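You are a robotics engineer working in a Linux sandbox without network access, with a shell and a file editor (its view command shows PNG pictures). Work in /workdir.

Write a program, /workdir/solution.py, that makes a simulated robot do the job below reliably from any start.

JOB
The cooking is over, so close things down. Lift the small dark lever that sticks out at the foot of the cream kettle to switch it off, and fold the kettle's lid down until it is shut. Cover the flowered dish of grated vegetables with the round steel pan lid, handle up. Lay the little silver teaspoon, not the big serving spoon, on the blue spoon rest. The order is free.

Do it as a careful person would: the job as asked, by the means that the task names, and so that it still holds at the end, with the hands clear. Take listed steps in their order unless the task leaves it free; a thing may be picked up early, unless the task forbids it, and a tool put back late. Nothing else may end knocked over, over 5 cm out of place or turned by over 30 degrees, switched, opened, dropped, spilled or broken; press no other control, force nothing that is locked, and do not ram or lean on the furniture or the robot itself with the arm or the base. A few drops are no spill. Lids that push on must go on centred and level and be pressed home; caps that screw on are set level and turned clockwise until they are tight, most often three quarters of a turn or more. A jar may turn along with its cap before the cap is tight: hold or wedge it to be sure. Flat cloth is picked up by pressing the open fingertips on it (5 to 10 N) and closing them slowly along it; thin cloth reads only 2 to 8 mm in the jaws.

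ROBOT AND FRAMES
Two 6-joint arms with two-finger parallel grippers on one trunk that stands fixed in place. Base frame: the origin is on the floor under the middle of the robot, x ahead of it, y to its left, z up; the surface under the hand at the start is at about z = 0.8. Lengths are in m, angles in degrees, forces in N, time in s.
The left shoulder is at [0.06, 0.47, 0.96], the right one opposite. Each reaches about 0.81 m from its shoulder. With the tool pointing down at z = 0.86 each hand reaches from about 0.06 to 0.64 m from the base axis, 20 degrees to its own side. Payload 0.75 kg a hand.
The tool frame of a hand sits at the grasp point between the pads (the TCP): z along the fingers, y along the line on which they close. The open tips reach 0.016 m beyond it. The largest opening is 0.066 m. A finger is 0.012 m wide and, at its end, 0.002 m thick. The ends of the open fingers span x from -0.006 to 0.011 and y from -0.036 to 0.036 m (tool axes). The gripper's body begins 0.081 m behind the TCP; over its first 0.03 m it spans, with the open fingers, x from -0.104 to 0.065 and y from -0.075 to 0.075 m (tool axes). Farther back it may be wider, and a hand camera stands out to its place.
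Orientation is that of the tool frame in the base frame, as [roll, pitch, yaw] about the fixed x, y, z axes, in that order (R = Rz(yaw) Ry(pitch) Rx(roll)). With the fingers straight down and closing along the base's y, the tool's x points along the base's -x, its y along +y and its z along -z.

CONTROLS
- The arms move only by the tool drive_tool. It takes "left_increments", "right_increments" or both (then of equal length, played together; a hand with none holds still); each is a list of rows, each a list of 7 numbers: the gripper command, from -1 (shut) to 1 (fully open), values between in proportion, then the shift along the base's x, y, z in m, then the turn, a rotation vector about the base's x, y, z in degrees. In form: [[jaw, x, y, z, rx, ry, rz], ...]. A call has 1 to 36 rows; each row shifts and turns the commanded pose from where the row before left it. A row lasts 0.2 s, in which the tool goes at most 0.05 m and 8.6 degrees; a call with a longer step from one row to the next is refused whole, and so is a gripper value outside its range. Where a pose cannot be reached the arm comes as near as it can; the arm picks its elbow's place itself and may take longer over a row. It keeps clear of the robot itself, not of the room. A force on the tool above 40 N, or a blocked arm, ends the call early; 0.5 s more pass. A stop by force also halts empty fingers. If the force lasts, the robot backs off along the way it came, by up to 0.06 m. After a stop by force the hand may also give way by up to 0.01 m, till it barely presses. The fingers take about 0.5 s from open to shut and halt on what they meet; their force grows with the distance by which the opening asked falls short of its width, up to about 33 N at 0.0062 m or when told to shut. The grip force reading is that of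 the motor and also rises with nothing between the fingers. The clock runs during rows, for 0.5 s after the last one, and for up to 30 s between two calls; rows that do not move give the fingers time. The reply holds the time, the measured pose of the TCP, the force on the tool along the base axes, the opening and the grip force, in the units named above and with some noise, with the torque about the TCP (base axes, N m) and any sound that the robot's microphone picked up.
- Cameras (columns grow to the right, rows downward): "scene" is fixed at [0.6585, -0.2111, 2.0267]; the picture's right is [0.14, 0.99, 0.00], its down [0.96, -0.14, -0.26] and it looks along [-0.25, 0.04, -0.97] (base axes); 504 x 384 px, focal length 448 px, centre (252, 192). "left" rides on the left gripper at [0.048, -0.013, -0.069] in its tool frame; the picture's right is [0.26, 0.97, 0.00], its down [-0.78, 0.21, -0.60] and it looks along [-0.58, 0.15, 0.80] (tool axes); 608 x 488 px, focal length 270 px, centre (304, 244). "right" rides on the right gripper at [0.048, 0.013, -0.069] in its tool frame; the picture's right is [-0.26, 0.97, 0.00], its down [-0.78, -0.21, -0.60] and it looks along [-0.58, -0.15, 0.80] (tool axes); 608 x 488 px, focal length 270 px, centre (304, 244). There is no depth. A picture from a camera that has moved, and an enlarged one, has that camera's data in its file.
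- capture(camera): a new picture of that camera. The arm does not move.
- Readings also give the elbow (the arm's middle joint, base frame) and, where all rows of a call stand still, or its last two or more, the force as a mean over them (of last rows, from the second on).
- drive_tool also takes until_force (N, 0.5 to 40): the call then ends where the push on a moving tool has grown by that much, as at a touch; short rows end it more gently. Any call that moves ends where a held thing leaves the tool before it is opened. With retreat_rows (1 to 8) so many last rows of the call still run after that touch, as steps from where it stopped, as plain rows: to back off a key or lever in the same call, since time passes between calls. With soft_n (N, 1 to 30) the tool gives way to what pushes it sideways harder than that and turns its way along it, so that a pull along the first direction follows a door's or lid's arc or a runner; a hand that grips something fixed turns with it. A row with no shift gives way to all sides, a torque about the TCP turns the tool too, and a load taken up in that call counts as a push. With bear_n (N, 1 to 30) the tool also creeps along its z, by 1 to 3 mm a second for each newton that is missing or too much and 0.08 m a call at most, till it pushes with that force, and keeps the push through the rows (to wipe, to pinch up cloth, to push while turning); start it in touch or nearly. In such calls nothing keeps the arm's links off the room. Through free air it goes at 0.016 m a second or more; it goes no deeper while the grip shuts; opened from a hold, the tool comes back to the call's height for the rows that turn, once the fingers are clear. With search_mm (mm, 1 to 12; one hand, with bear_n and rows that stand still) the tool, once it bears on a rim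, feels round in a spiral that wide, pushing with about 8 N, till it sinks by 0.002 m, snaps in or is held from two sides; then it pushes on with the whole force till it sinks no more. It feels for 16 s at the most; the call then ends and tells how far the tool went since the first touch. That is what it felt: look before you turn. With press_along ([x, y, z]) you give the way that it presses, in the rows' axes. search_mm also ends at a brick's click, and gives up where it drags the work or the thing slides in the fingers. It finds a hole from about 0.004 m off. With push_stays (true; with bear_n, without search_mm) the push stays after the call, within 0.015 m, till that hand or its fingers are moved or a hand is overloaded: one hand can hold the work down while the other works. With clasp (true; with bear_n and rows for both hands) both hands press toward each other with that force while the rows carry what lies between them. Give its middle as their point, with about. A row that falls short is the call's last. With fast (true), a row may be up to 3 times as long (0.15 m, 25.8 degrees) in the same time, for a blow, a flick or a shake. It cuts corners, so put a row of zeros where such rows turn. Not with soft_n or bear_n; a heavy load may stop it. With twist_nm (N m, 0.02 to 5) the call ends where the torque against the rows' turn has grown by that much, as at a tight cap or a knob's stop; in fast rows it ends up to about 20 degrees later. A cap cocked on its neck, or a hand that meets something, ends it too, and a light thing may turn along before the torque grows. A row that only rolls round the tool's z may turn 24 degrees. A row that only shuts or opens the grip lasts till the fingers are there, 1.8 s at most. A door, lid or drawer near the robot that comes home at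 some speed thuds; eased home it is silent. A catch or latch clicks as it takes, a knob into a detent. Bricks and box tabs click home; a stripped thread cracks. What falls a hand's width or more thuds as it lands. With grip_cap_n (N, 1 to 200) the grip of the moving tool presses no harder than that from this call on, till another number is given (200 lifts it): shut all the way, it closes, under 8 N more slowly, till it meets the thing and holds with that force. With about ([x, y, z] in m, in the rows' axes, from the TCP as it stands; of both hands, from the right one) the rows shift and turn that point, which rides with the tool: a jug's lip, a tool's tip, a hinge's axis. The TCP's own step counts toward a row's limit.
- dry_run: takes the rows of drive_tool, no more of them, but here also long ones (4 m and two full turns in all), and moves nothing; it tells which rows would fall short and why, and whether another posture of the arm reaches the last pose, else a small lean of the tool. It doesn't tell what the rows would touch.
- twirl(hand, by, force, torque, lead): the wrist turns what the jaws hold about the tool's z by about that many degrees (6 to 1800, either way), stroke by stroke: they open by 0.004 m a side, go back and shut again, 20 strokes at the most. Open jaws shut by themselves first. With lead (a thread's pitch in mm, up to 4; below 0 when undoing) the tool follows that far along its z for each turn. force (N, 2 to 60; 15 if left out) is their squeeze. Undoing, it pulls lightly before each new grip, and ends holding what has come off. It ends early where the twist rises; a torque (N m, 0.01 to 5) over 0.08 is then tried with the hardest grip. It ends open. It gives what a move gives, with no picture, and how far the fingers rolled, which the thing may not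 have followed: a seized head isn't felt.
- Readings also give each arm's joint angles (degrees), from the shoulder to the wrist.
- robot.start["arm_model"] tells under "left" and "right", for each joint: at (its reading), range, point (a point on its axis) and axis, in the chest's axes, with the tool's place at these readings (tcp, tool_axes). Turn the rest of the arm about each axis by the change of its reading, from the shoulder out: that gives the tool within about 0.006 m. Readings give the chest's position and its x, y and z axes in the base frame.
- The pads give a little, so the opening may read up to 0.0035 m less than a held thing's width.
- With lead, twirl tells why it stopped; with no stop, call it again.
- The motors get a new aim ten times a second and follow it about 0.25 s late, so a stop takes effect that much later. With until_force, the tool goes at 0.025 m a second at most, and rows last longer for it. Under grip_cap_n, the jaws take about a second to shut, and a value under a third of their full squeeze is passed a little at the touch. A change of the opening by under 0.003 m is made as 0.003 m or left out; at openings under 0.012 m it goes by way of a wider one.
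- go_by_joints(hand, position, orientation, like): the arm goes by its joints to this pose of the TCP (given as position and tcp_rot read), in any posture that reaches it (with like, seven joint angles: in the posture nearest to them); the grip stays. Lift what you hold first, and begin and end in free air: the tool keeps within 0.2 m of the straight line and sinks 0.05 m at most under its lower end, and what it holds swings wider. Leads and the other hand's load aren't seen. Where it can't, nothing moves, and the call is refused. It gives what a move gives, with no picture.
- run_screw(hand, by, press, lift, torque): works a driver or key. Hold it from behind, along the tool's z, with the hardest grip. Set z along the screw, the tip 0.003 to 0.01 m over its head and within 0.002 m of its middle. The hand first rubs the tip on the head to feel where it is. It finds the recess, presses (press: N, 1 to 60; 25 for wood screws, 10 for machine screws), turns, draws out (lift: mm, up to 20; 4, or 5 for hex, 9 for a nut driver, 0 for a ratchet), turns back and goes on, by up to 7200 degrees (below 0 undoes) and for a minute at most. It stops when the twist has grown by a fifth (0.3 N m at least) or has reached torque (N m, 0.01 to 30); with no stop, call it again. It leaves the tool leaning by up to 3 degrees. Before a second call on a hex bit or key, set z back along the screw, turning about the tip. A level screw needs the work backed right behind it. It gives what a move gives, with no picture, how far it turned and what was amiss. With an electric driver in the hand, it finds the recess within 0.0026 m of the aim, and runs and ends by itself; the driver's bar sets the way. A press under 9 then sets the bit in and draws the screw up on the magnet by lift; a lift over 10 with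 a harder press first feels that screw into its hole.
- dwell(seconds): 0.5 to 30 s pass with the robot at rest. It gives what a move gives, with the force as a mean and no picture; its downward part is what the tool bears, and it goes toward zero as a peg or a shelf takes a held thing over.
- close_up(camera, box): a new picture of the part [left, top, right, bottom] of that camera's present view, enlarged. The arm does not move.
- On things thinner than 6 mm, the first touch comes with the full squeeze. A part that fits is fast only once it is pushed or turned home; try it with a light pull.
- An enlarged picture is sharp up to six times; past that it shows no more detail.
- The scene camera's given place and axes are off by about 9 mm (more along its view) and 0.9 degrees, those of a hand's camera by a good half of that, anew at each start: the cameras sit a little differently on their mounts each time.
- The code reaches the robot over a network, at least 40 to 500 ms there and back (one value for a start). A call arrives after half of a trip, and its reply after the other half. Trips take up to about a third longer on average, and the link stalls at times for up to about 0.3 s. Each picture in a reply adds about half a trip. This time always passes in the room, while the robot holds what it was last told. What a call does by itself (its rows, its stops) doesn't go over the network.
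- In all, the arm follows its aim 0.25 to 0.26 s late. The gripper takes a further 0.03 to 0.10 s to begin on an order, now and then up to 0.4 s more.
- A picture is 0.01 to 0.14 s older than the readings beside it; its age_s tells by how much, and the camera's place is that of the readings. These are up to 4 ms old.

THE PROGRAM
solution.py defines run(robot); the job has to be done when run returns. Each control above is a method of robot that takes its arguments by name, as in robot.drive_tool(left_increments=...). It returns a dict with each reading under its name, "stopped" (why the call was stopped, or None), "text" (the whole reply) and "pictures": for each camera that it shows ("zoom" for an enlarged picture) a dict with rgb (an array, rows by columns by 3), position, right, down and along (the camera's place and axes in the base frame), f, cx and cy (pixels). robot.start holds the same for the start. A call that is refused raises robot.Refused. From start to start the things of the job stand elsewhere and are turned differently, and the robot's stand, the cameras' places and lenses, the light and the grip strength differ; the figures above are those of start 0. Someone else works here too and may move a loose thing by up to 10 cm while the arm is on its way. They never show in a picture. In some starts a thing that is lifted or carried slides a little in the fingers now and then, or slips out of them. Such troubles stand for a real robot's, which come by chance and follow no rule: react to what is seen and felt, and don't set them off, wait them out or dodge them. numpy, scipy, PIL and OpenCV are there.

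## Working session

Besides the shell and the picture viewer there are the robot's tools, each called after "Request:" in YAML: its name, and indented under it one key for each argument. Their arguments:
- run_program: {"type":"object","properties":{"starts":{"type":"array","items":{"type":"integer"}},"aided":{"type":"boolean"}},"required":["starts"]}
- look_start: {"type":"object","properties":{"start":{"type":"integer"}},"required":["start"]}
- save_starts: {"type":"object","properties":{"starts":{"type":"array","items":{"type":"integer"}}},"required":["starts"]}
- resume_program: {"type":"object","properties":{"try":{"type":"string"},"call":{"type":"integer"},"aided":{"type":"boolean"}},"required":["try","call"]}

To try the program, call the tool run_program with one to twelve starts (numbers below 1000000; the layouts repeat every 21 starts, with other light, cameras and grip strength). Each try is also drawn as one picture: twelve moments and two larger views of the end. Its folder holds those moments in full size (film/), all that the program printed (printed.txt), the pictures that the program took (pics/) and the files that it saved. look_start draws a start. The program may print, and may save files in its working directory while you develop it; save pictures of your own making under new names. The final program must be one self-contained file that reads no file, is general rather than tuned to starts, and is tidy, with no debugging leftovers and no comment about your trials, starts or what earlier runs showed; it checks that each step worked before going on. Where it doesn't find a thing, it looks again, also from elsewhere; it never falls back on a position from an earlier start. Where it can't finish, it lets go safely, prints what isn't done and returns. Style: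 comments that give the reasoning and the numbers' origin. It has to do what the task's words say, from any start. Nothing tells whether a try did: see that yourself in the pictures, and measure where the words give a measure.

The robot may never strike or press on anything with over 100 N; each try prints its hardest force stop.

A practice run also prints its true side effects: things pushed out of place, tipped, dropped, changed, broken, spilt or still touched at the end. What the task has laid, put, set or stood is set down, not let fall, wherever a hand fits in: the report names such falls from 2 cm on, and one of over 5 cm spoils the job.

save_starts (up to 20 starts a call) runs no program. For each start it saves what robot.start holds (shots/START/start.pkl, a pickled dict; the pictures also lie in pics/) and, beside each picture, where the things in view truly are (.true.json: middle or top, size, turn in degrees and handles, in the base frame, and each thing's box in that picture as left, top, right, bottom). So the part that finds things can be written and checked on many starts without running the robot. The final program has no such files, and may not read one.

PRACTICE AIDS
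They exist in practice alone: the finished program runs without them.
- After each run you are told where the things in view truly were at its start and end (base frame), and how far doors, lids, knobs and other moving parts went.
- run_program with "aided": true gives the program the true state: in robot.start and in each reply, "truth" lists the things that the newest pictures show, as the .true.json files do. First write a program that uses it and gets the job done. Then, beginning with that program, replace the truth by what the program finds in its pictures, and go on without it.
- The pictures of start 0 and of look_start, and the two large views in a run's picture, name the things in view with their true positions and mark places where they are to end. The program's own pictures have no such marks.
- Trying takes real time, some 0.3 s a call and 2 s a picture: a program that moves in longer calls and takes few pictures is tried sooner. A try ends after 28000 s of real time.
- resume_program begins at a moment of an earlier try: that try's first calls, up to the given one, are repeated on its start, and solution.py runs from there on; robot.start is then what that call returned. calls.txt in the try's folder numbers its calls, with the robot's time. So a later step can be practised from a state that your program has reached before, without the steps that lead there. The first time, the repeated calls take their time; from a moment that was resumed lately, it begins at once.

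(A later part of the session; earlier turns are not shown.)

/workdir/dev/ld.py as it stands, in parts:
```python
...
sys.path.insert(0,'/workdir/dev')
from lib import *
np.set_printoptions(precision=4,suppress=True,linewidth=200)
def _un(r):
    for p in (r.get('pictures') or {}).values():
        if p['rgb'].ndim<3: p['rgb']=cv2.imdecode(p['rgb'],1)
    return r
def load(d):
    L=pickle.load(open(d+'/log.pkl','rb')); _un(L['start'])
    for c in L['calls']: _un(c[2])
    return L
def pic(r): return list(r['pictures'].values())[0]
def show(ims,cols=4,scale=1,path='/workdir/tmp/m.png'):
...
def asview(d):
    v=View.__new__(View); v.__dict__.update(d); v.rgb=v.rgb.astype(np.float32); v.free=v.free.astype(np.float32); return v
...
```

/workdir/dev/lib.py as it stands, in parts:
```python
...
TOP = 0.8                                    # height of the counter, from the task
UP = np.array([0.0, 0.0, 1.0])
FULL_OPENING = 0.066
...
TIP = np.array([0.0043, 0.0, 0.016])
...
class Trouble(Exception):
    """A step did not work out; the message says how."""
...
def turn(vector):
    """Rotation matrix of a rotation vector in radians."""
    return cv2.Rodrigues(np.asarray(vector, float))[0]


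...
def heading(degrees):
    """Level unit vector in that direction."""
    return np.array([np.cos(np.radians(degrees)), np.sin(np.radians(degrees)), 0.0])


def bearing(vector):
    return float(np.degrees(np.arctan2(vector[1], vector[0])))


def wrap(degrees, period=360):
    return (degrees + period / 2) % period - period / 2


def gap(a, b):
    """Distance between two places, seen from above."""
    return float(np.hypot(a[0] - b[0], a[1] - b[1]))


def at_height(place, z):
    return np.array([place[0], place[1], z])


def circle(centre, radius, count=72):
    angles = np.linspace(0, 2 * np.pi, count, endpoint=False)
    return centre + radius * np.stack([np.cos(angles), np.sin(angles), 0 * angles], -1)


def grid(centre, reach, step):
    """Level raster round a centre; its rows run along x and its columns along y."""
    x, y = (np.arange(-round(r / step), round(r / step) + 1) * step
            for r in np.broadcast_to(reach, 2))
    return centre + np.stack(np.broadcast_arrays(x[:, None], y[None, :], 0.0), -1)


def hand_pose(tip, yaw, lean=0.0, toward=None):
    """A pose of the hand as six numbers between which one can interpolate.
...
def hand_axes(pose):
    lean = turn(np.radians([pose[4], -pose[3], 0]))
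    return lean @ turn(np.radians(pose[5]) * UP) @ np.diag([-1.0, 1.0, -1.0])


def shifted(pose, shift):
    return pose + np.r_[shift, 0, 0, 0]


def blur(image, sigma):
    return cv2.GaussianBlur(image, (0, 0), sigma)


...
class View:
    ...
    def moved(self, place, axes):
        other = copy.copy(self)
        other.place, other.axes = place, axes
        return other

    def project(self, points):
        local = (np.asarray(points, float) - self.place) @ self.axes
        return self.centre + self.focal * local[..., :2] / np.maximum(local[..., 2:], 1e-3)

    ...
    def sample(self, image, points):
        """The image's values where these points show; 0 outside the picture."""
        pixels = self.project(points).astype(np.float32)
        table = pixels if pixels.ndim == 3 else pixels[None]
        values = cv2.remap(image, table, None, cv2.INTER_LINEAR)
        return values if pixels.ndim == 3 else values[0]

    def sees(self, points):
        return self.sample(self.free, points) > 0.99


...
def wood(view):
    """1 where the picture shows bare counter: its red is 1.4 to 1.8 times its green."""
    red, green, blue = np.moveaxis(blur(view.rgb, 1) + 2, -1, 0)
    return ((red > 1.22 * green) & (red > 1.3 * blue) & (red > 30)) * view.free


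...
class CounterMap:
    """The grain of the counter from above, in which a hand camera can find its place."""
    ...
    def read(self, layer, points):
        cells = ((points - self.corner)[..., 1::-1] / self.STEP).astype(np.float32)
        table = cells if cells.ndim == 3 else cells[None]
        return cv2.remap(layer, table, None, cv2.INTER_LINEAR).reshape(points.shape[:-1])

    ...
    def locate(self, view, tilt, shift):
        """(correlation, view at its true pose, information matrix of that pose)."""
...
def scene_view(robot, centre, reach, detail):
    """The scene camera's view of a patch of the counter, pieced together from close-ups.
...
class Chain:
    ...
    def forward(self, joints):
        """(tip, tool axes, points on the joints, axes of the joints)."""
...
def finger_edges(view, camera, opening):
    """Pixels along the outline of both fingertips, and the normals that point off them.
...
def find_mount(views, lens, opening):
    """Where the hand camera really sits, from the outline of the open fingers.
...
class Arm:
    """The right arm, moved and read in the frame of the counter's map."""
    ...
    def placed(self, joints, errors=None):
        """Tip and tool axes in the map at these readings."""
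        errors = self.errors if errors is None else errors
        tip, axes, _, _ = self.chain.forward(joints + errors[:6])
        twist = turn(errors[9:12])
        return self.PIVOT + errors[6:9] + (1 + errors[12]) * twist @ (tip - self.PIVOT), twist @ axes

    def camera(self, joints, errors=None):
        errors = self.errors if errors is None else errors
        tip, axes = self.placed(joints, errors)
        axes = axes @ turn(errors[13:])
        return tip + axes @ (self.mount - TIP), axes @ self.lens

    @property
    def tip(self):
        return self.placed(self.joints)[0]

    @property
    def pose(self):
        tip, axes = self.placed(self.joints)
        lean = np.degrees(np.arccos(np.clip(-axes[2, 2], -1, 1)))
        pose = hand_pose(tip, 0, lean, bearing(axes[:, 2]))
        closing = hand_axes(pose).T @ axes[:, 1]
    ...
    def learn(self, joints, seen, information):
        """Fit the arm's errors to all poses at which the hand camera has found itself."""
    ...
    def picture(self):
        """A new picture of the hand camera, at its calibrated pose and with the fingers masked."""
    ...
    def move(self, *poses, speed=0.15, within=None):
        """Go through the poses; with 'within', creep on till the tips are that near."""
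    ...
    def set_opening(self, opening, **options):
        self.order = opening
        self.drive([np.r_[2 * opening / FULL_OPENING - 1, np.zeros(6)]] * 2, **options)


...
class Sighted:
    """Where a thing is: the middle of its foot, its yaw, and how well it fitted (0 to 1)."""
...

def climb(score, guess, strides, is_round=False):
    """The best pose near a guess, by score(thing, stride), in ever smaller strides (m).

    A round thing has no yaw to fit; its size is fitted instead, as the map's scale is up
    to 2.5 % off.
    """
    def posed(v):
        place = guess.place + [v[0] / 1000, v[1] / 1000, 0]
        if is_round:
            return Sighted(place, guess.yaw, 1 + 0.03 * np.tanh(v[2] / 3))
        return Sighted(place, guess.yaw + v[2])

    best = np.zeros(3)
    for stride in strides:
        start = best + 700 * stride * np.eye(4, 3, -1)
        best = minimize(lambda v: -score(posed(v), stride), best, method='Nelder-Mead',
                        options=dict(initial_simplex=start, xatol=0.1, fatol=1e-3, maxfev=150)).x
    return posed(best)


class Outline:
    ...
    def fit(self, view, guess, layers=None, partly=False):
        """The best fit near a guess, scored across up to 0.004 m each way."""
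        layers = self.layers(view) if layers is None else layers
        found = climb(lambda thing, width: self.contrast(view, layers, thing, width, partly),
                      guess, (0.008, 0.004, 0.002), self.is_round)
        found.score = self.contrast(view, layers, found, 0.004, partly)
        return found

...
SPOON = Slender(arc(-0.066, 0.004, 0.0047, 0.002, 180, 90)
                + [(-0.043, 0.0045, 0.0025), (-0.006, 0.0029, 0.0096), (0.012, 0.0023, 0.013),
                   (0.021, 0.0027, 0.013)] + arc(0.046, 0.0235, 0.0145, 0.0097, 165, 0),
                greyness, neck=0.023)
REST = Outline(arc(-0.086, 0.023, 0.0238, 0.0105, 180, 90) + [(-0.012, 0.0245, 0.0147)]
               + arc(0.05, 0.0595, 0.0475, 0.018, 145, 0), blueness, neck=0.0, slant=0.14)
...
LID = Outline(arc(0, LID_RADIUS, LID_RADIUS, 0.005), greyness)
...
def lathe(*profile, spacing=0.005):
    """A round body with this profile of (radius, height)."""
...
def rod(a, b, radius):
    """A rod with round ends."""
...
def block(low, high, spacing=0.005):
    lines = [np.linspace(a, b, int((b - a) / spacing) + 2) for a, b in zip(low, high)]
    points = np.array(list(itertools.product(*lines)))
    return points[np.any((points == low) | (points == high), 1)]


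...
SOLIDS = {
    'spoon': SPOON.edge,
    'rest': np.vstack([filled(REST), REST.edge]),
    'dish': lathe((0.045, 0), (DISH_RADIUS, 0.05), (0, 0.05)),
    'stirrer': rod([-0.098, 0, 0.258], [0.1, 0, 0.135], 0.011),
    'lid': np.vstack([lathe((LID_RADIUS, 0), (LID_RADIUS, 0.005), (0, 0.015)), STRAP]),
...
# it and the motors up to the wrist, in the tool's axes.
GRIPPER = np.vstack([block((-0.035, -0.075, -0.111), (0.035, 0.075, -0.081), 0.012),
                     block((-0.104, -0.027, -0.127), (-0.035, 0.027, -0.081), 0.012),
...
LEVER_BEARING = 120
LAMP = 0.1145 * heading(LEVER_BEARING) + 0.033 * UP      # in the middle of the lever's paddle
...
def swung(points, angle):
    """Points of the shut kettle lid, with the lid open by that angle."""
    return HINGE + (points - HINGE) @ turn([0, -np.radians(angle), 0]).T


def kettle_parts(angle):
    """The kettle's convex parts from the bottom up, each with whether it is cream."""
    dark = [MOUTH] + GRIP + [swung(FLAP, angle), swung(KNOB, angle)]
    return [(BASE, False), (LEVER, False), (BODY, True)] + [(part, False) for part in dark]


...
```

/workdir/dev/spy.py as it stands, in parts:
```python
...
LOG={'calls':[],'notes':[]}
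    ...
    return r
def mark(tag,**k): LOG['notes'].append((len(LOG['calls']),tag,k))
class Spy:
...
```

View /workdir/tmp/m.png

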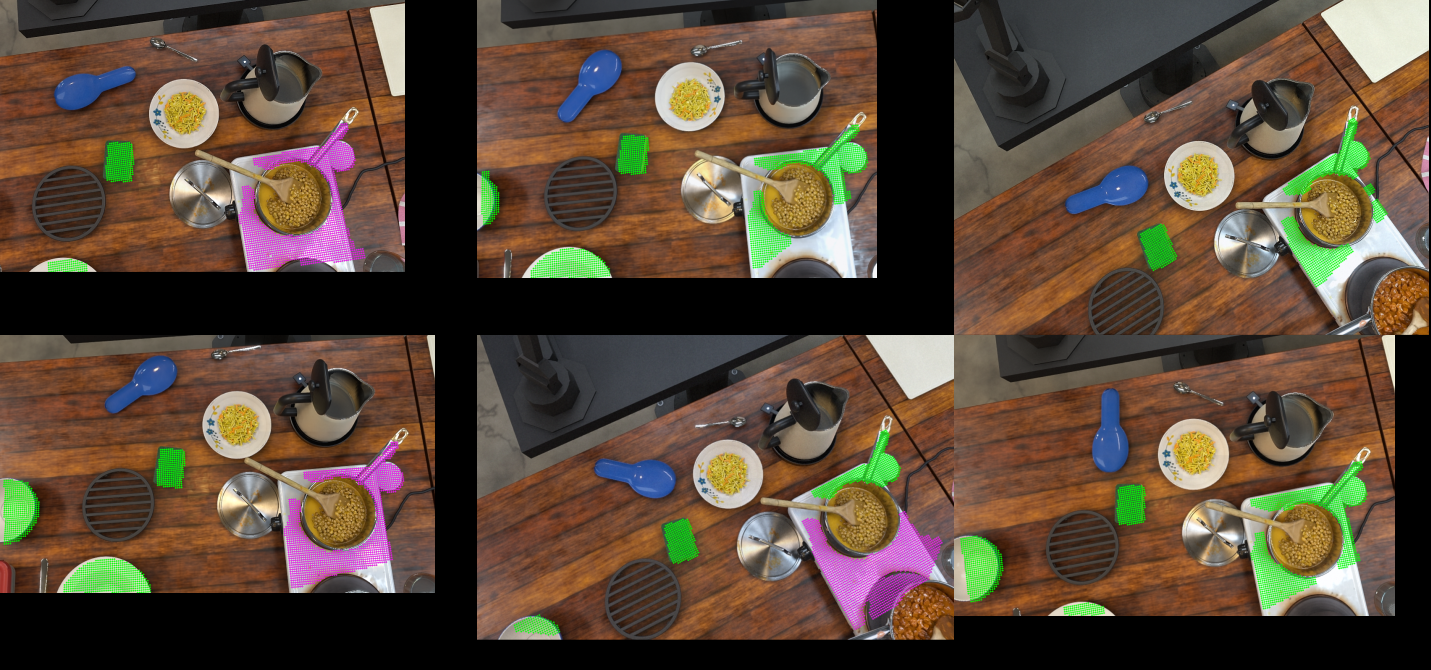

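```bash
cd /workdir && cat > dev/src/50_job.py <<'E'
# ---------------------------------------------------------------- the workplace

# The part of the counter that the right arm can work on, and a pose from which the arm
# hides none of it from the scene camera.
MIDDLE, EXTENT = np.array([0.52, -0.22, TOP]), (0.34, 0.52)
ASIDE = hand_pose([0.2, -0.7, 1.08], -45)
STAND = block((0.13, -0.6, 0.83), (0.17, 0.4, 0.835), 0.01)      # front edge of the robot's table
ROOMY = 0.025                                # clearance that is wanted on the way
FINDERS = {'spoon': find_spoon, 'rest': find_rest, 'dish': find_dish, 'lid': find_lid,
           'kettle': find_kettle, 'stirrer': find_stirrer}


def blank(view, mask, solid):
    """Set a mask to 0 where a convex solid shows in the view."""
    cv2.fillConvexPoly(mask, cv2.convexHull(np.int32(view.project(solid))), 0)


def find_clutter(view, solids):
    """Points on whatever stands on the counter besides the known solids.

    One picture tells no heights.  Small things (a sponge) are taken as 0.035 m high,
    large ones (the hob) as 0.09 m, which is what they measure from the side.
    """
    step = 0.005
    raster = grid(MIDDLE + 0.01 * UP, np.add(EXTENT, 0.05), step)
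    unknown = view.free.copy()
    for solid in solids:
        blank(view, unknown, solid)
    bare = np.uint8(view.sample(wood(view), raster) > 0.3)
    # The counter begins at its front edge; before that lies the floor.
    counter = np.zeros_like(bare)
    boards = cv2.findNonZero(cv2.morphologyEx(bare, cv2.MORPH_OPEN, np.ones((7, 7))))
    if boards is not None:
        cv2.fillConvexPoly(counter, cv2.convexHull(np.vstack([boards, boards + [0, len(bare)]])), 1)
    other = cv2.erode(counter, np.ones((3, 3))) & (1 - bare) & (view.sample(unknown, raster) > 0.99)
    other = cv2.morphologyEx(other, cv2.MORPH_OPEN, np.ones((5, 5)))
    _, labels, sizes, _ = cv2.connectedComponentsWithStats(other)
    heights = np.where(sizes[labels, cv2.CC_STAT_AREA] * step ** 2 > 0.012, 0.09, 0.035)
    return np.vstack([raster[(other > 0) & (heights >= z)] + (z - 0.01) * UP
                      for z in (0.005, 0.02, 0.035, 0.055, 0.075, 0.09)])


class Workplace:
    """What is where, and how the hand gets about without touching it."""

    def __init__(self, robot):
        self.robot = robot
        self.arm = Arm(robot)
        self.things = {}
        self.clutter = np.zeros((0, 3))
        self.load = np.zeros((0, 3))          # the carried thing, from the tips in tool axes
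        self.way_back = []                    # poses by which it can be put down again
        self.map = None

    # -- keeping clear

    def solids(self, *but):
        """The convex parts of all things but the named ones."""
        return [thing.points(part) for name, thing in self.things.items() if name not in but
                for part in ([SOLIDS[name]] if name != 'kettle' else
                             [part for part, _ in kettle_parts(thing.open_by)])]

    def obstacles(self, *but):
        return cKDTree(np.vstack([STAND, self.clutter] + self.solids(*but)))

    def clearances(self, route, obstacles, opening=None, load=None):
        """For each set of joints, how far hand, load and forearm stay from the obstacles."""
        arm = self.arm
        solid = np.vstack([hand_solid(arm.opening if opening is None else opening),
                           self.load if load is None else load])
        distances = []
        for joints in route:
            tip, axes = arm.placed(joints)
            forearm = np.linspace(*arm.bones(joints)[1:], 8)
            distances.append(min(obstacles.query(tip + solid @ axes.T, distance_upper_bound=0.04)[0].min(),
                                 obstacles.query(forearm)[0].min() - FOREARM_RADIUS, 0.04,
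                                 2 * ((GRIPPER - TIP) @ axes[2] + tip[2] - TOP).min()))
        return np.array(distances)

    def room(self, poses, obstacles, **hand):
        """The least clearance along a way from its first pose on; -1 if it is out of reach."""
        arm = self.arm
        lead = arm.route([arm.pose, poses[0]], 0.5, arm.joints)
        route = lead and arm.route([poses[0]] + poses, 0.1, lead[-1])
        return self.clearances(route, obstacles, **hand).min() if route else -1.0

    def ways(self, start, goal):
        """Lists of poses that lead to the goal, the shorter ones first."""
        ways = [[goal]]
        lowest = max(start[2], goal[2])
        for rise, inward in itertools.product((0, 0.04, 0.08, 0.15, 0.25), (0, 0.06, 0.12, 0.2, -0.06)):
            ends = [shifted(pose, (lowest + rise - pose[2]) * UP) for pose in (start, goal)]
            drawn = [shifted(pose, inward * heading(bearing(self.arm.chain.shoulder - pose[:3])))
                     for pose in ends]
            ways += [[ends[0], (drawn[0] + drawn[1]) / 2, ends[1], goal], [*drawn, goal]]
        return sorted(ways, key=lambda way: np.linalg.norm(np.diff([start] + way, axis=0)[:, :3], axis=1).sum())

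    def travel(self, goal, but=(), speed=0.15, within=None):
        """Go to a pose by the shortest way that is roomy, else by the roomiest."""
        arm, obstacles = self.arm, self.obstacles(*but)
        start, best, most = arm.pose, None, -1.0
        for way in self.ways(start, goal):
            way = [b for a, b in zip([start] + way, way) if np.abs(a - b).max() > 1e-4] or [goal]
            route = arm.route([start] + way, 0.075, arm.joints)
            if route is None:
                continue
            room = self.clearances([arm.joints] + route, obstacles)
            # Close to its ends a way can't be much roomier than they are.
            rows = np.arange(len(room))
            wanted = np.minimum(room[0] + 0.003 * rows, room[-1] + 0.003 * rows[::-1]) - 0.005
            least = np.min(room[room < wanted], initial=ROOMY)
            if least > most:
                best, most = way, least
            if most >= ROOMY:
                break
        if most < 0.008:
            raise Trouble('there is no clear way')
        arm.move(*best, speed=speed, within=within)

    # -- looking

    def from_above(self, centre, reach, detail=0.0008):
        """The scene camera's view, with what the arm hides masked out."""
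        view = scene_view(self.robot, centre, reach, detail)
        shoulder, elbow, wrist = self.arm.bones(self.arm.joints)
        tip, axes = self.arm.placed(self.arm.joints)
        for part in GRIPPER_PARTS + [fingers(self.arm.opening)]:
            blank(view, view.free, tip + (part - TIP) @ axes.T)
        for a, b in ((shoulder, elbow), (elbow, wrist)):
            blank(view, view.free, rod(a, b, FOREARM_RADIUS + 0.01))
        return view

    def survey(self):
        """With the arm aside, find all things from above."""
        view = scene_view(self.robot, MIDDLE, EXTENT, 0.0011)
        for name, finder in FINDERS.items():
            found = finder(view, MIDDLE, EXTENT)
            if found:
                self.things[name] = found
        self.clutter = find_clutter(view, self.solids())
        if self.map is None:
            self.map = CounterMap([view], MIDDLE, np.add(EXTENT, 0.06))
        return view

    def place_view(self, joints, view):
        """Refine the calibration with a hand camera's view; returns it at its best pose."""
        arm = self.arm
        known = len(arm.sightings)
        match, seen, information = self.map.locate(
            view.moved(*arm.camera(joints)), *((8, 0.07) if known == 0 else (4, 0.03) if known < 3 else (0, 0)))
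        # A true match correlates at 0.7 to 0.95, a false one under 0.6.
        if match > 0.7:
            arm.learn(joints, seen, information)
        return view.moved(*arm.camera(joints))

    def look(self):
        return self.place_view(self.arm.joints, self.arm.picture())

    def calibrate(self):
        """Look at the counter from four unlike postures."""
        arm, shots = self.arm, []
        for pose in (hand_pose([0.33, -0.56, 0.97], 10, 5), hand_pose([0.40, -0.42, 0.94], -70, 20, 0),
                     hand_pose([0.36, -0.42, 0.93], 75, 15, 0), hand_pose([0.30, -0.25, 0.97], 40, 15)):
            self.travel(pose)
            shots.append((arm.joints, arm.picture()))
        arm.mount = find_mount([view for _, view in shots], arm.lens, arm.opening)
        for shot in shots:
            self.place_view(*shot)


E
python3 - <<'E'
p='/workdir/dev/src/42_solid.py'; s=open(p).read()
i=s.index('GRIPPER = np.vstack')
s=s[:i]+'''GRIPPER_PARTS = [block((-0.035, -0.075, -0.111), (0.035, 0.075, -0.081), 0.012),
                 block((-0.104, -0.027, -0.127), (-0.035, 0.027, -0.081), 0.012),
                 block((0.035, -0.008, -0.111), (0.065, 0.034, -0.064), 0.012),
                 lathe((0.04, -0.111), (0.04, -0.24), (0, -0.245), spacing=0.018)]
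GRIPPER = np.vstack(GRIPPER_PARTS)
FOREARM_RADIUS = 0.045


def fingers(opening):
    """The fingers are wedges, as in finger_edges."""
    return np.array([(x, side * (opening / 2 + y), TIP[2] - back)
                     for back in np.arange(0, 0.09, 0.006) for side in (-1, 1)
                     for x in np.linspace(-0.0006 - 0.36 * back, 0.0092 + 0.203 * back, 3)
                     for y in (0, min(0.0024 + 0.43 * back, 0.035))])


def hand_solid(opening):
    """The whole hand, from its tips."""
    return np.vstack([fingers(opening), GRIPPER]) - TIP


'''
open(p,'w').write(s)
p='/workdir/dev/src/30_arm.py'; s=open(p).read()
s=s.replace('''    @property
    def tip(self):''','''    def bones(self, joints):
        """Shoulder, elbow and wrist in the map."""
        read_tip, _, points, _ = self.chain.forward(joints + self.errors[:6])
        return points[[1, 2, 4]] + self.placed(joints)[0] - read_tip

    @property
    def tip(self):''')
open(p,'w').write(s)
p='/workdir/dev/src/10_geom.py'; s=open(p).read()
s=s.replace('''def blur(image''','''def backed(pose, distance):
    """The pose drawn back along the fingers."""
    return shifted(pose, -distance * hand_axes(pose)[:, 2])


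def blur(image''')
open(p,'w').write(s)
p='/workdir/dev/src/40_find.py'; s=open(p).read()
s=s.replace('''

def climb(''','''
    def pose(self, own):
        """A pose of the hand given in the thing's own axes, in the map."""
        lean = turn(np.radians(self.yaw) * UP)[:2, :2] @ own[3:5]
        return np.r_[self.points(own[:3]), lean, own[5] + self.yaw]


def climb(''')
open(p,'w').write(s)
E
cat > dev/src/60_steps.py <<'E'
# ---------------------------------------------------------------- picking up and setting down

def roomiest(options, room, enough):
    """The first option with enough room, else the roomiest that can be done at all."""
    best, most = None, 0.002
    for option in options:
        found = room(option)
        if found > most:
            best, most = option, found
        if most >= enough:
            break
    if best is None:
        raise Trouble('the hand finds no room for it')
    return best


def held(name, grip):
    """A thing's solid as seen from the tips, in the tool's axes."""
    return (SOLIDS[name] - grip[:3]) @ hand_axes(grip)


def pick_up(place, name, outline, grip, opening):
    """Come down on a thing, looking at each stage whether it is still there, and grip it."""
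    arm, thing = place.arm, place.things[name]
    place.travel(backed(thing.pose(grip), 0.06), within=0.003)
    for distance in (0.02, 0.0, None):
        view = place.look()
        seen = outline.fit(view, thing, partly=True)
        mark('pick', name=name, score=seen.score, d=seen.place - thing.place, yaw=seen.yaw - thing.yaw, tip=arm.tip, view=view)  # DEV
        # A thing fits with 0.65 or more where it lies, bare counter with 0.1.
        if seen.score < 0.35 or gap(seen.place, thing.place) > 0.015:
            raise Trouble('the %s is no longer where it was' % name)
        if distance is not None:
            thing = place.things[name] = Sighted(seen.place, seen.yaw)
            if arm.order != opening:
                arm.set_opening(opening)
            arm.move(backed(thing.pose(grip), distance), speed=0.05, within=0.0015)
    arm.set_opening(0.0)
    mark('grip', name=name, opening=arm.opening, tip=arm.tip - thing.pose(grip)[:3])  # DEV
    check_hold(place, name)
    place.load, place.way_back = held(name, grip), [arm.pose]


def check_hold(place, name):
    # Empty jaws read 0; the thinnest part that is gripped reads 0.002.
    if place.arm.opening < 0.001:
        raise Trouble('the %s is not in the hand' % name)


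def release(place, opening):
    arm = place.arm
    arm.set_opening(opening)
    place.load, place.way_back = np.zeros((0, 3)), []
    arm.move(backed(arm.pose, 0.05), speed=0.06)


# ---------------------------------------------------------------- the teaspoon

SPOON_OPENING = 0.03
SPOON_CARRY = 0.042          # of its foot over the counter: the rest's rim is 0.028 m high
IN_REST = np.array([0.01, -0.003, 0.007])       # its place on the rest's floor


def spoon_plans(place):
    """(grip, seat) pairs, the plainest first: bowl in bowl, and with an upright hand.

    The grip is near the spoon's balance, where its handle arches 0.009 m off the counter.
    """
    spoon, rest = place.things['spoon'], place.things['rest']
    leans = [(0, 0)] + [(lean, way) for lean in (12, 24, 35) for way in (0, 180)]
    leans += [(lean, way) for lean in (12, 24) for way in (90, 270, 45, 135, 225, 315)]
    for reverse in (0, 180):
        for lean, way in leans:
            tip = [-0.005, 0, 0.003 + 0.005 * np.sin(np.radians(lean))]
            pairs = [(yaw, wrap(rest.yaw + reverse - spoon.yaw) + more)
                     for yaw in wrap(spoon.yaw, 180) + np.array([-180, 0, 180]) for more in (-360, 0, 360)]
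            for yaw, swing in sorted(pairs, key=lambda p: max(abs(p[0] - 45), abs(p[0] + p[1] - 20))):
                if abs(yaw - 45) < 170 and abs(yaw + swing - 20) < 170:
                    yield (hand_pose(tip, yaw - spoon.yaw, lean, way),
                           Sighted(rest.points(IN_REST), spoon.yaw + swing))


def lay_spoon(place):
    arm, spoon = place.arm, place.things['spoon']
    others, but_rest = place.obstacles('spoon'), place.obstacles('spoon', 'rest')

    def room(plan):
        at_spoon, at_rest = spoon.pose(plan[0]), plan[1].pose(plan[0])
        return min(place.room([backed(at_spoon, 0.06), at_spoon, shifted(at_spoon, SPOON_CARRY * UP)],
                              others, opening=SPOON_OPENING),
                   place.room([backed(at_rest, 0.05), at_rest, shifted(at_rest, SPOON_CARRY * UP)],
                              but_rest, opening=0.02))

    grip, seat = roomiest(spoon_plans(place), room, 0.015)
    mark('plan', grip=grip, seat=(seat.place, seat.yaw), room=room((grip, seat)))  # DEV
    arm.set_opening(SPOON_OPENING)
    pick_up(place, 'spoon', SPOON, grip, SPOON_OPENING)
    raised = shifted(arm.pose, SPOON_CARRY * UP)
    arm.move(raised, speed=0.06)
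    check_hold(place, 'spoon')
    place.way_back.insert(0, raised)
    mark('lifted', view=arm.picture())  # DEV
    place.travel(shifted(seat.pose(grip), (SPOON_CARRY - IN_REST[2]) * UP), but=['spoon'], speed=0.1, within=0.003)
    check_hold(place, 'spoon')
    view, rest = place.look(), place.things['rest']
    seen = REST.fit(view, rest, partly=True)
    mark('rest', score=seen.score, d=seen.place - rest.place, yaw=seen.yaw - rest.yaw, view=view)  # DEV
    arm.move(shifted(seat.pose(grip), 0.002 * UP), speed=0.04, within=0.002)
    mark('down', view=arm.picture(), tip=arm.tip - seat.pose(grip)[:3])  # DEV
    release(place, 0.018)
    mark('released', view=arm.picture())  # DEV


# ---------------------------------------------------------------- the kettle's lever and lid

LEVER_OPENING = 0.012        # both tips fit under the paddle, and the camera sees between them


def find_lamp(view, kettle):
    """Where the lever's lamp shines, or None if it is dark: a bright dot on the black paddle."""
    raster = grid(kettle.points(LAMP), 0.024, 0.0005)
    light = np.log(view.sample(view.rgb[..., 2], raster) + 20) * view.sees(raster)
    ring = np.zeros((29, 29), np.uint8)
    cv2.circle(ring, (14, 14), 13, 1, 2)
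    dot = (blur(light, 2) - cv2.dilate(blur(light, 1), ring))[28:-28, 28:-28]
    row, column = np.unravel_index(dot.argmax(), dot.shape)
    mark('lamp', dot=dot.max(), d=raster[row + 28, column + 28] - kettle.points(LAMP), view=view)  # DEV
    return raster[row + 28, column + 28] if dot.max() > 0.3 else None


def lever_way(lamp, yaw, lean):
    """Poses before the lever, under its paddle, and with the paddle lifted by 0.011 m."""
    return [hand_pose(lamp - back * heading(yaw) + rise * UP, yaw, lean - less)
            for back, rise, less in ((0.05, 0.03, 12), (0.028, -0.018, 0), (0.003, -0.021, 0), (0.003, -0.006, 0))]


def lift_lever(place):
    arm, kettle = place.arm, place.things['kettle']
    lamp, others = kettle.points(LAMP), place.obstacles('kettle')
    ahead = wrap(kettle.yaw + LEVER_BEARING - 180)
    yaw, lean = roomiest(((ahead + off, lean) for lean in (50, 42) for off in (0, -12, 12, -25, 25)),
                         lambda way: place.room(lever_way(lamp, *way), others, opening=LEVER_OPENING), 0.015)
    mark('plan', yaw=yaw, lean=lean)  # DEV
    arm.set_opening(FULL_OPENING)
    place.travel(lever_way(lamp, yaw, lean)[0], within=0.003)
    seen = find_lamp(place.look(), kettle)
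    before, near, under, lifted = lever_way(lamp if seen is None else seen, yaw, lean)
    arm.set_opening(LEVER_OPENING)
    arm.move(near, speed=0.06, within=0.002)
    arm.move(under, speed=0.04, within=0.002)
    mark('under', tip=arm.tip - lamp, view=arm.picture())  # DEV
    arm.move(lifted, speed=0.02, within=0.002)
    mark('up', tip=arm.tip - lamp, heard=arm.reply.get('heard'))  # DEV
    arm.move(shifted(arm.pose, -0.03 * heading(yaw) - 0.002 * UP), before, speed=0.06)
    arm.set_opening(FULL_OPENING)
    if find_lamp(place.look(), kettle) is not None:
        raise Trouble('the lamp still shines')


def flap_way(kettle, yaw, lean):
    """The tips' way behind the lid as it folds down: beside its knob, which would catch them."""
    def at(angle, off):
        return kettle.pose(hand_pose(swung(np.array([0.012, 0.032, 0.222 + off]), angle), yaw, lean))

    angles = np.linspace(kettle.open_by, 0, 7)
    return [at(angles[0], 0.04)] + [at(angle, 0) for angle in angles] + [at(0, 0.04)]


def fold_flap(place):
    arm, kettle = place.arm, place.things['kettle']
    kettle.yaw = wrap(kettle.yaw)
    others = place.obstacles('kettle')
    hand = roomiest(itertools.product((-20, -35, 0), (45, 55, 62, 70)),
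                    lambda hand: place.room(flap_way(kettle, *hand), others, opening=0.0), ROOMY)
    mark('plan', hand=hand)  # DEV
    way = flap_way(kettle, *hand)
    arm.set_opening(0.004)
    place.travel(way[0], within=0.003)
    arm.move(*way[1:-2], speed=0.05)
    arm.move(way[-2], speed=0.03)
    mark('pressed', tip=arm.tip - way[-2][:3], view=arm.picture())  # DEV
    arm.move(way[-1], speed=0.06)
    kettle.open_by = 0


# ---------------------------------------------------------------- the pan lid

LID_OPENING = 0.045
LID_CARRY = 0.065            # of its rim over the counter: the dish is 0.05 m high
ON_DISH = 0.045              # where the dish's flared wall is as wide as the lid


def lid_grips(place):
    """Grips on the middle of the strap, over the lid's balance, the most upright first."""
    lid = place.things['lid']
    outward = bearing(lid.place - place.arm.chain.shoulder)
    yaw = outward + wrap(lid.yaw - outward, 180) - lid.yaw
    for aside in (0, 0.5, 1):
        for lean in (20, 30, 38, 45, 52):
            way = yaw + aside * wrap(outward - lid.yaw - yaw)
            yield hand_pose(np.array([0, 0, 0.031]) + 0.011 * hand_axes(hand_pose(UP, yaw, lean, way))[:, 2],
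                            yaw, lean, way)


def lid_ways(place, grip):
    """Ways from the grip to over the dish.  The lid first slides out from under what hangs over it."""
    lid, dish = place.things['lid'], place.things['dish']
    start = shifted(lid.pose(grip), 0.005 * UP)
    for distance in (0, 0.03, 0.06, 0.09):
        for way, swing in itertools.product(range(0, 360, 20) if distance else [0], (-25, 0, 25)):
            slid = shifted(start, distance * heading(way))
            over = Sighted(dish.place + LID_CARRY * UP, lid.yaw + swing).pose(grip)
            yield [start, slid, shifted(slid, (LID_CARRY - 0.005) * UP), over]


def cover_dish(place):
    arm, lid, dish = place.arm, place.things['lid'], place.things['dish']
    others = place.obstacles('lid')
    grip = roomiest(lid_grips(place), lambda grip: place.room(
        [backed(lid.pose(grip), 0.06), lid.pose(grip), shifted(lid.pose(grip), LID_CARRY * UP / 2)],
        others, opening=LID_OPENING), 0.012)
    load, but_dish = held('lid', grip), place.obstacles('lid', 'dish')

    def room(way):
        lifting = place.room(way[1:3], others, opening=0.01, load=load)
        return lifting if lifting < 0.01 else min(lifting, place.room(way[2:], but_dish, opening=0.01, load=load))

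    way = roomiest(lid_ways(place, grip), room, ROOMY)
    mark('plan', grip=grip, way=np.array(way), room=room(way))  # DEV
    arm.set_opening(LID_OPENING)
    pick_up(place, 'lid', LID, grip, LID_OPENING)
    arm.move(*way[:2], speed=0.04)
    arm.move(way[2], speed=0.06, within=0.004)
    check_hold(place, 'lid')
    place.way_back = [way[2], way[1]]
    mark('lifted', view=arm.picture(), above=place.from_above(at_height(arm.tip, TOP + LID_CARRY), 0.11), tip=arm.tip)  # DEV
    arm.move(way[3], speed=0.1, within=0.002)
    check_hold(place, 'lid')
    mark('over', view=arm.picture(), above=place.from_above(at_height(arm.tip, TOP + LID_CARRY), 0.11), tip=arm.tip)  # DEV
    arm.move(shifted(way[3], (ON_DISH - LID_CARRY) * UP), speed=0.03, within=0.002)
    mark('down', view=arm.picture(), above=place.from_above(at_height(arm.tip, TOP + LID_CARRY), 0.11), tip=arm.tip)  # DEV
    release(place, LID_OPENING)


E
cat > dev/t_1.py <<'E'

def run(robot):
    w=Workplace(robot); a=w.arm
    a.move(hand_pose([0.27,-0.45,1.1],0),ASIDE,speed=.2); mark('survey',view=w.survey(),things=copy.deepcopy(w.things)); w.calibrate()
    for step in (lay_spoon,lift_lever,fold_flap,cover_dish):
        for k in range(2):
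            try:
                step(w); ok=True
            except Trouble as t:
                print(step.__name__,t); ok=False; mark('trouble',t=str(t))
                a.set_opening(max(a.opening,.02)); w.load=np.zeros((0,3)); a.move(backed(a.pose,.04))
            if not ok or step in (lay_spoon,cover_dish):
                w.travel(ASIDE); mark('survey',view=w.survey(),things=copy.deepcopy(w.things))
            if ok: break
E
python3 - <<'E'
p='/workdir/dev/spy.py'; s=open(p).read()
s=s.replace("def mark(tag,**k): LOG['notes'].append((len(LOG['calls']),tag,k))","""def _flat(v):
    if isinstance(v,View): return v.__dict__|{'_view':1,'rgb':cv2.imencode('.png',v.rgb.clip(0,255).astype(np.uint8))[1],'free':cv2.imencode('.png',v.free.astype(np.uint8))[1]}
    if isinstance(v,Sighted): return dict(v.__dict__,_sighted=1)
    if isinstance(v,dict): return {a:_flat(b) for a,b in v.items()}
    return v
def mark(tag,**k): LOG['notes'].append((len(LOG['calls']),tag,_flat(k)))""")
open(p,'w').write(s)
p='/workdir/dev/ld.py'; s=open(p).read()
s=s.replace('''    for c in L['calls']: _un(c[2])
''','''    for c in L['calls']: _un(c[2])
    L['notes']=[(n,t,_rich(k)) for n,t,k in L['notes']]
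''')
s=s.replace('def load(d):','''def _rich(v):
    if not isinstance(v,dict): return v
    if '_view' in v: return asview(v|{'rgb':cv2.imdecode(v['rgb'],1),'free':cv2.imdecode(v['free'],0)})
    if '_sighted' in v: s=Sighted([0,0,0]); s.__dict__.update(v); return s
    return {a:_rich(b) for a,b in v.items()}
def brief(v):
    if isinstance(v,float): return '%.4g'%v
    if isinstance(v,Sighted): return '(%.3f %.3f %.3f y%.0f s%.2f%s)'%(*v.place,v.yaw,v.score,' o%d'%v.open_by if hasattr(v,'open_by') else '')
    if isinstance(v,dict): return ' '.join('%s=%s'%(a,brief(b)) for a,b in v.items() if not isinstance(b,View))
    if isinstance(v,np.ndarray): return np.array2string(v,precision=3,separator=',').replace('\\n','').replace(' ','')
    return str(v)
def notes(L,*tags):
    for n,t,k in L['notes']:
        if not tags or t in tags: print(n,t,brief(k))
def runs(n): return sorted(glob.glob('/workdir/runs/%03d_start*'%n),key=lambda d:int(d.split('start')[-1].split('_')[0]))
def load(d):''')
s=s.replace("from lib import *","from lib import *\nimport lib; lib.mark=lambda *a,**k:None")
open(p,'w').write(s)
E
cat > dev/build.sh <<'E'
#!/bin/bash
# build.sh [test file]: solution.py = sources (+ logger and a test driver while developing)
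cd /workdir
cat dev/src/*.py > dev/lib.py
if [ -n "$1" ]; then cat dev/lib.py "$@" dev/spy.py > solution.py; else grep -v '# DEV$' dev/lib.py > solution.py; fi
python3 -m py_compile solution.py && wc -l solution.py
E
dev/build.sh dev/t_1.py
```

```text
1469 solution.py
```

Request:
run_program:
  starts: [0,4,7]
  aided: true

```text
start 0: the program ran to its end; ended at 220 s after 143 calls; force stops 1, the hardest at 48 N; side effects: none; picture: runs/011_start0/film.png
truly, at the start (base frame, m): kettle switch middle [0.344, -0.025, 0.829], turned to 14.0 degrees (shut 0.0, open 14.0); kettle lid middle [0.441, -0.023, 1.072], turned to 81.7 degrees (shut 0.0, open 82.0); steel pan lid middle [0.66, -0.182, 0.817], turned -90.0 degrees; flowered bowl middle [0.46, -0.2, 0.825], turned -90.0 degrees; teaspoon middle [0.281, -0.203, 0.807], turned -123.0 degrees; spoon rest middle [0.349, -0.418, 0.814], turned -77.0 degrees; place mat middle [0.362, 0.555, 0.803], turned -90.0 degrees; kettle middle [0.44, -0.002, 0.914], turned -90.0 degrees
truly, at the end (base frame, m): kettle switch middle [0.354, -0.016, 0.838], turned to 0.0 degrees (shut 0.0, open 14.0); kettle lid middle [0.453, 0.033, 1.015], turned to -0.0 degrees (shut 0.0, open 82.0); steel pan lid middle [0.459, -0.201, 0.862], turned -113.0 degrees; flowered bowl middle [0.46, -0.2, 0.825], turned -90.0 degrees; teaspoon middle [0.349, -0.427, 0.817], turned -76.0 degrees; spoon rest middle [0.354, -0.419, 0.814], turned -76.0 degrees; place mat middle [0.362, 0.555, 0.803], turned -90.0 degrees
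truly, parts that move: kettle switch turns from 0 (shut) to 14 (open) degrees: 14 at the start, -0 to 14 on the way, 0 at the end; kettle lid turns from 0 (shut) to 82 (open) degrees: 81.7 at the start, -0 to 81.9 on the way, -0 at the end; small plate knob turns from 0 (shut) to -250 (open) degrees: -0 at the start, -0 to -0 on the way, -0 at the end; large plate knob turns from 0 (shut) to -250 (open) degrees: -0 at the start, -0 to -0 on the way, -0 at the end
lay_spoon the arm stopped: stopped in row 1 (right hand): the force on the tool passed its limit at 48 N (the readings are from after the stop); the commanded pose is now the measured one
lay_spoon the hand finds no room for it
cover_dish there is no clear way
calls 143 pics 61 cpu 63

start 4: the program ran to its end; ended at 233 s after 148 calls; force stops 0; side effects: none; picture: runs/011_start4/film.png
truly, at the start (base frame, m): kettle switch middle [0.344, 0.025, 0.829], turned to 14.0 degrees (shut 0.0, open 14.0); kettle lid middle [0.441, 0.027, 1.072], turned to 81.7 degrees (shut 0.0, open 82.0); steel pan lid middle [0.66, -0.132, 0.817], turned -90.0 degrees; flowered bowl middle [0.46, -0.15, 0.825], turned -90.0 degrees; teaspoon middle [0.25, -0.14, 0.807], turned -102.0 degrees; spoon rest middle [0.388, -0.375, 0.814], turned 78.0 degrees; place mat middle [0.362, 0.605, 0.803], turned -90.0 degrees; kettle middle [0.44, 0.048, 0.914], turned -90.0 degrees
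truly, at the end (base frame, m): kettle switch middle [0.343, 0.024, 0.838], turned to -0.0 degrees (shut 0.0, open 14.0); kettle lid middle [0.441, 0.076, 1.015], turned to -0.0 degrees (shut 0.0, open 82.0); steel pan lid middle [0.46, -0.151, 0.862], turned -116.0 degrees; flowered bowl middle [0.46, -0.15, 0.825], turned -90.0 degrees; teaspoon middle [0.397, -0.37, 0.817], turned 77.0 degrees; spoon rest middle [0.388, -0.375, 0.814], turned 78.0 degrees; place mat middle [0.362, 0.605, 0.803], turned -90.0 degrees
truly, parts that move: kettle switch turns from 0 (shut) to 14 (open) degrees: 14 at the start, -0 to 14 on the way, -0 at the end; kettle lid turns from 0 (shut) to 82 (open) degrees: 81.7 at the start, -0 to 81.7 on the way, -0 at the end; small plate knob turns from 0 (shut) to -250 (open) degrees: -0 at the start, -0 to -0 on the way, -0 at the end; large plate knob turns from 0 (shut) to -250 (open) degrees: -0 at the start, -0 to -0 on the way, -0 at the end
lay_spoon the spoon is no longer where it was
lift_lever the hand finds no room for it
lift_lever the hand finds no room for it
cover_dish there is no clear way
calls 148 pics 76 cpu 70

start 7: the program ran to its end; ended at 193 s after 119 calls; force stops 1, the hardest at 40 N; side effects: none; picture: runs/011_start7/film.png
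truly, at the start (base frame, m): kettle switch middle [0.344, 0.025, 0.829], turned to 14.0 degrees (shut 0.0, open 14.0); kettle lid middle [0.441, 0.027, 1.072], turned to 81.7 degrees (shut 0.0, open 82.0); steel pan lid middle [0.66, -0.132, 0.817], turned -90.0 degrees; flowered bowl middle [0.46, -0.15, 0.825], turned -90.0 degrees; teaspoon middle [0.322, -0.102, 0.807], turned 69.0 degrees; spoon rest middle [0.352, -0.365, 0.814], turned 51.0 degrees; kettle middle [0.44, 0.048, 0.914], turned -90.0 degrees; place mat middle [0.362, 0.605, 0.803], turned -90.0 degrees
truly, at the end (base frame, m): kettle switch middle [0.355, 0.03, 0.838], turned to 0.0 degrees (shut 0.0, open 14.0); kettle lid middle [0.452, 0.081, 1.015], turned to -0.0 degrees (shut 0.0, open 82.0); steel pan lid middle [0.656, -0.245, 0.817], turned -90.0 degrees; flowered bowl middle [0.46, -0.15, 0.825], turned -90.0 degrees; teaspoon middle [0.364, -0.359, 0.817], turned 51.0 degrees; spoon rest middle [0.351, -0.365, 0.814], turned 51.0 degrees; place mat middle [0.362, 0.605, 0.803], turned -90.0 degrees
truly, parts that move: kettle switch turns from 0 (shut) to 14 (open) degrees: 14 at the start, -0 to 14 on the way, 0 at the end; kettle lid turns from 0 (shut) to 82 (open) degrees: 81.7 at the start, -0 to 81.9 on the way, -0 at the end; small plate knob turns from 0 (shut) to -250 (open) degrees: -0 at the start, -0 to -0 on the way, -0 at the end; large plate knob turns from 0 (shut) to -250 (open) degrees: -0 at the start, -0 to -0 on the way, -0 at the end
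cover_dish the arm stopped: stopped in row 4 (right hand): the held thing left the tool; the commanded pose is now the measured one
cover_dish the arm stopped: stopped in row 2 (right hand): the force on the tool passed its limit at 40 N (the readings are from after the stop); the commanded pose is now the measured one
calls 119 pics 49 cpu 52
```

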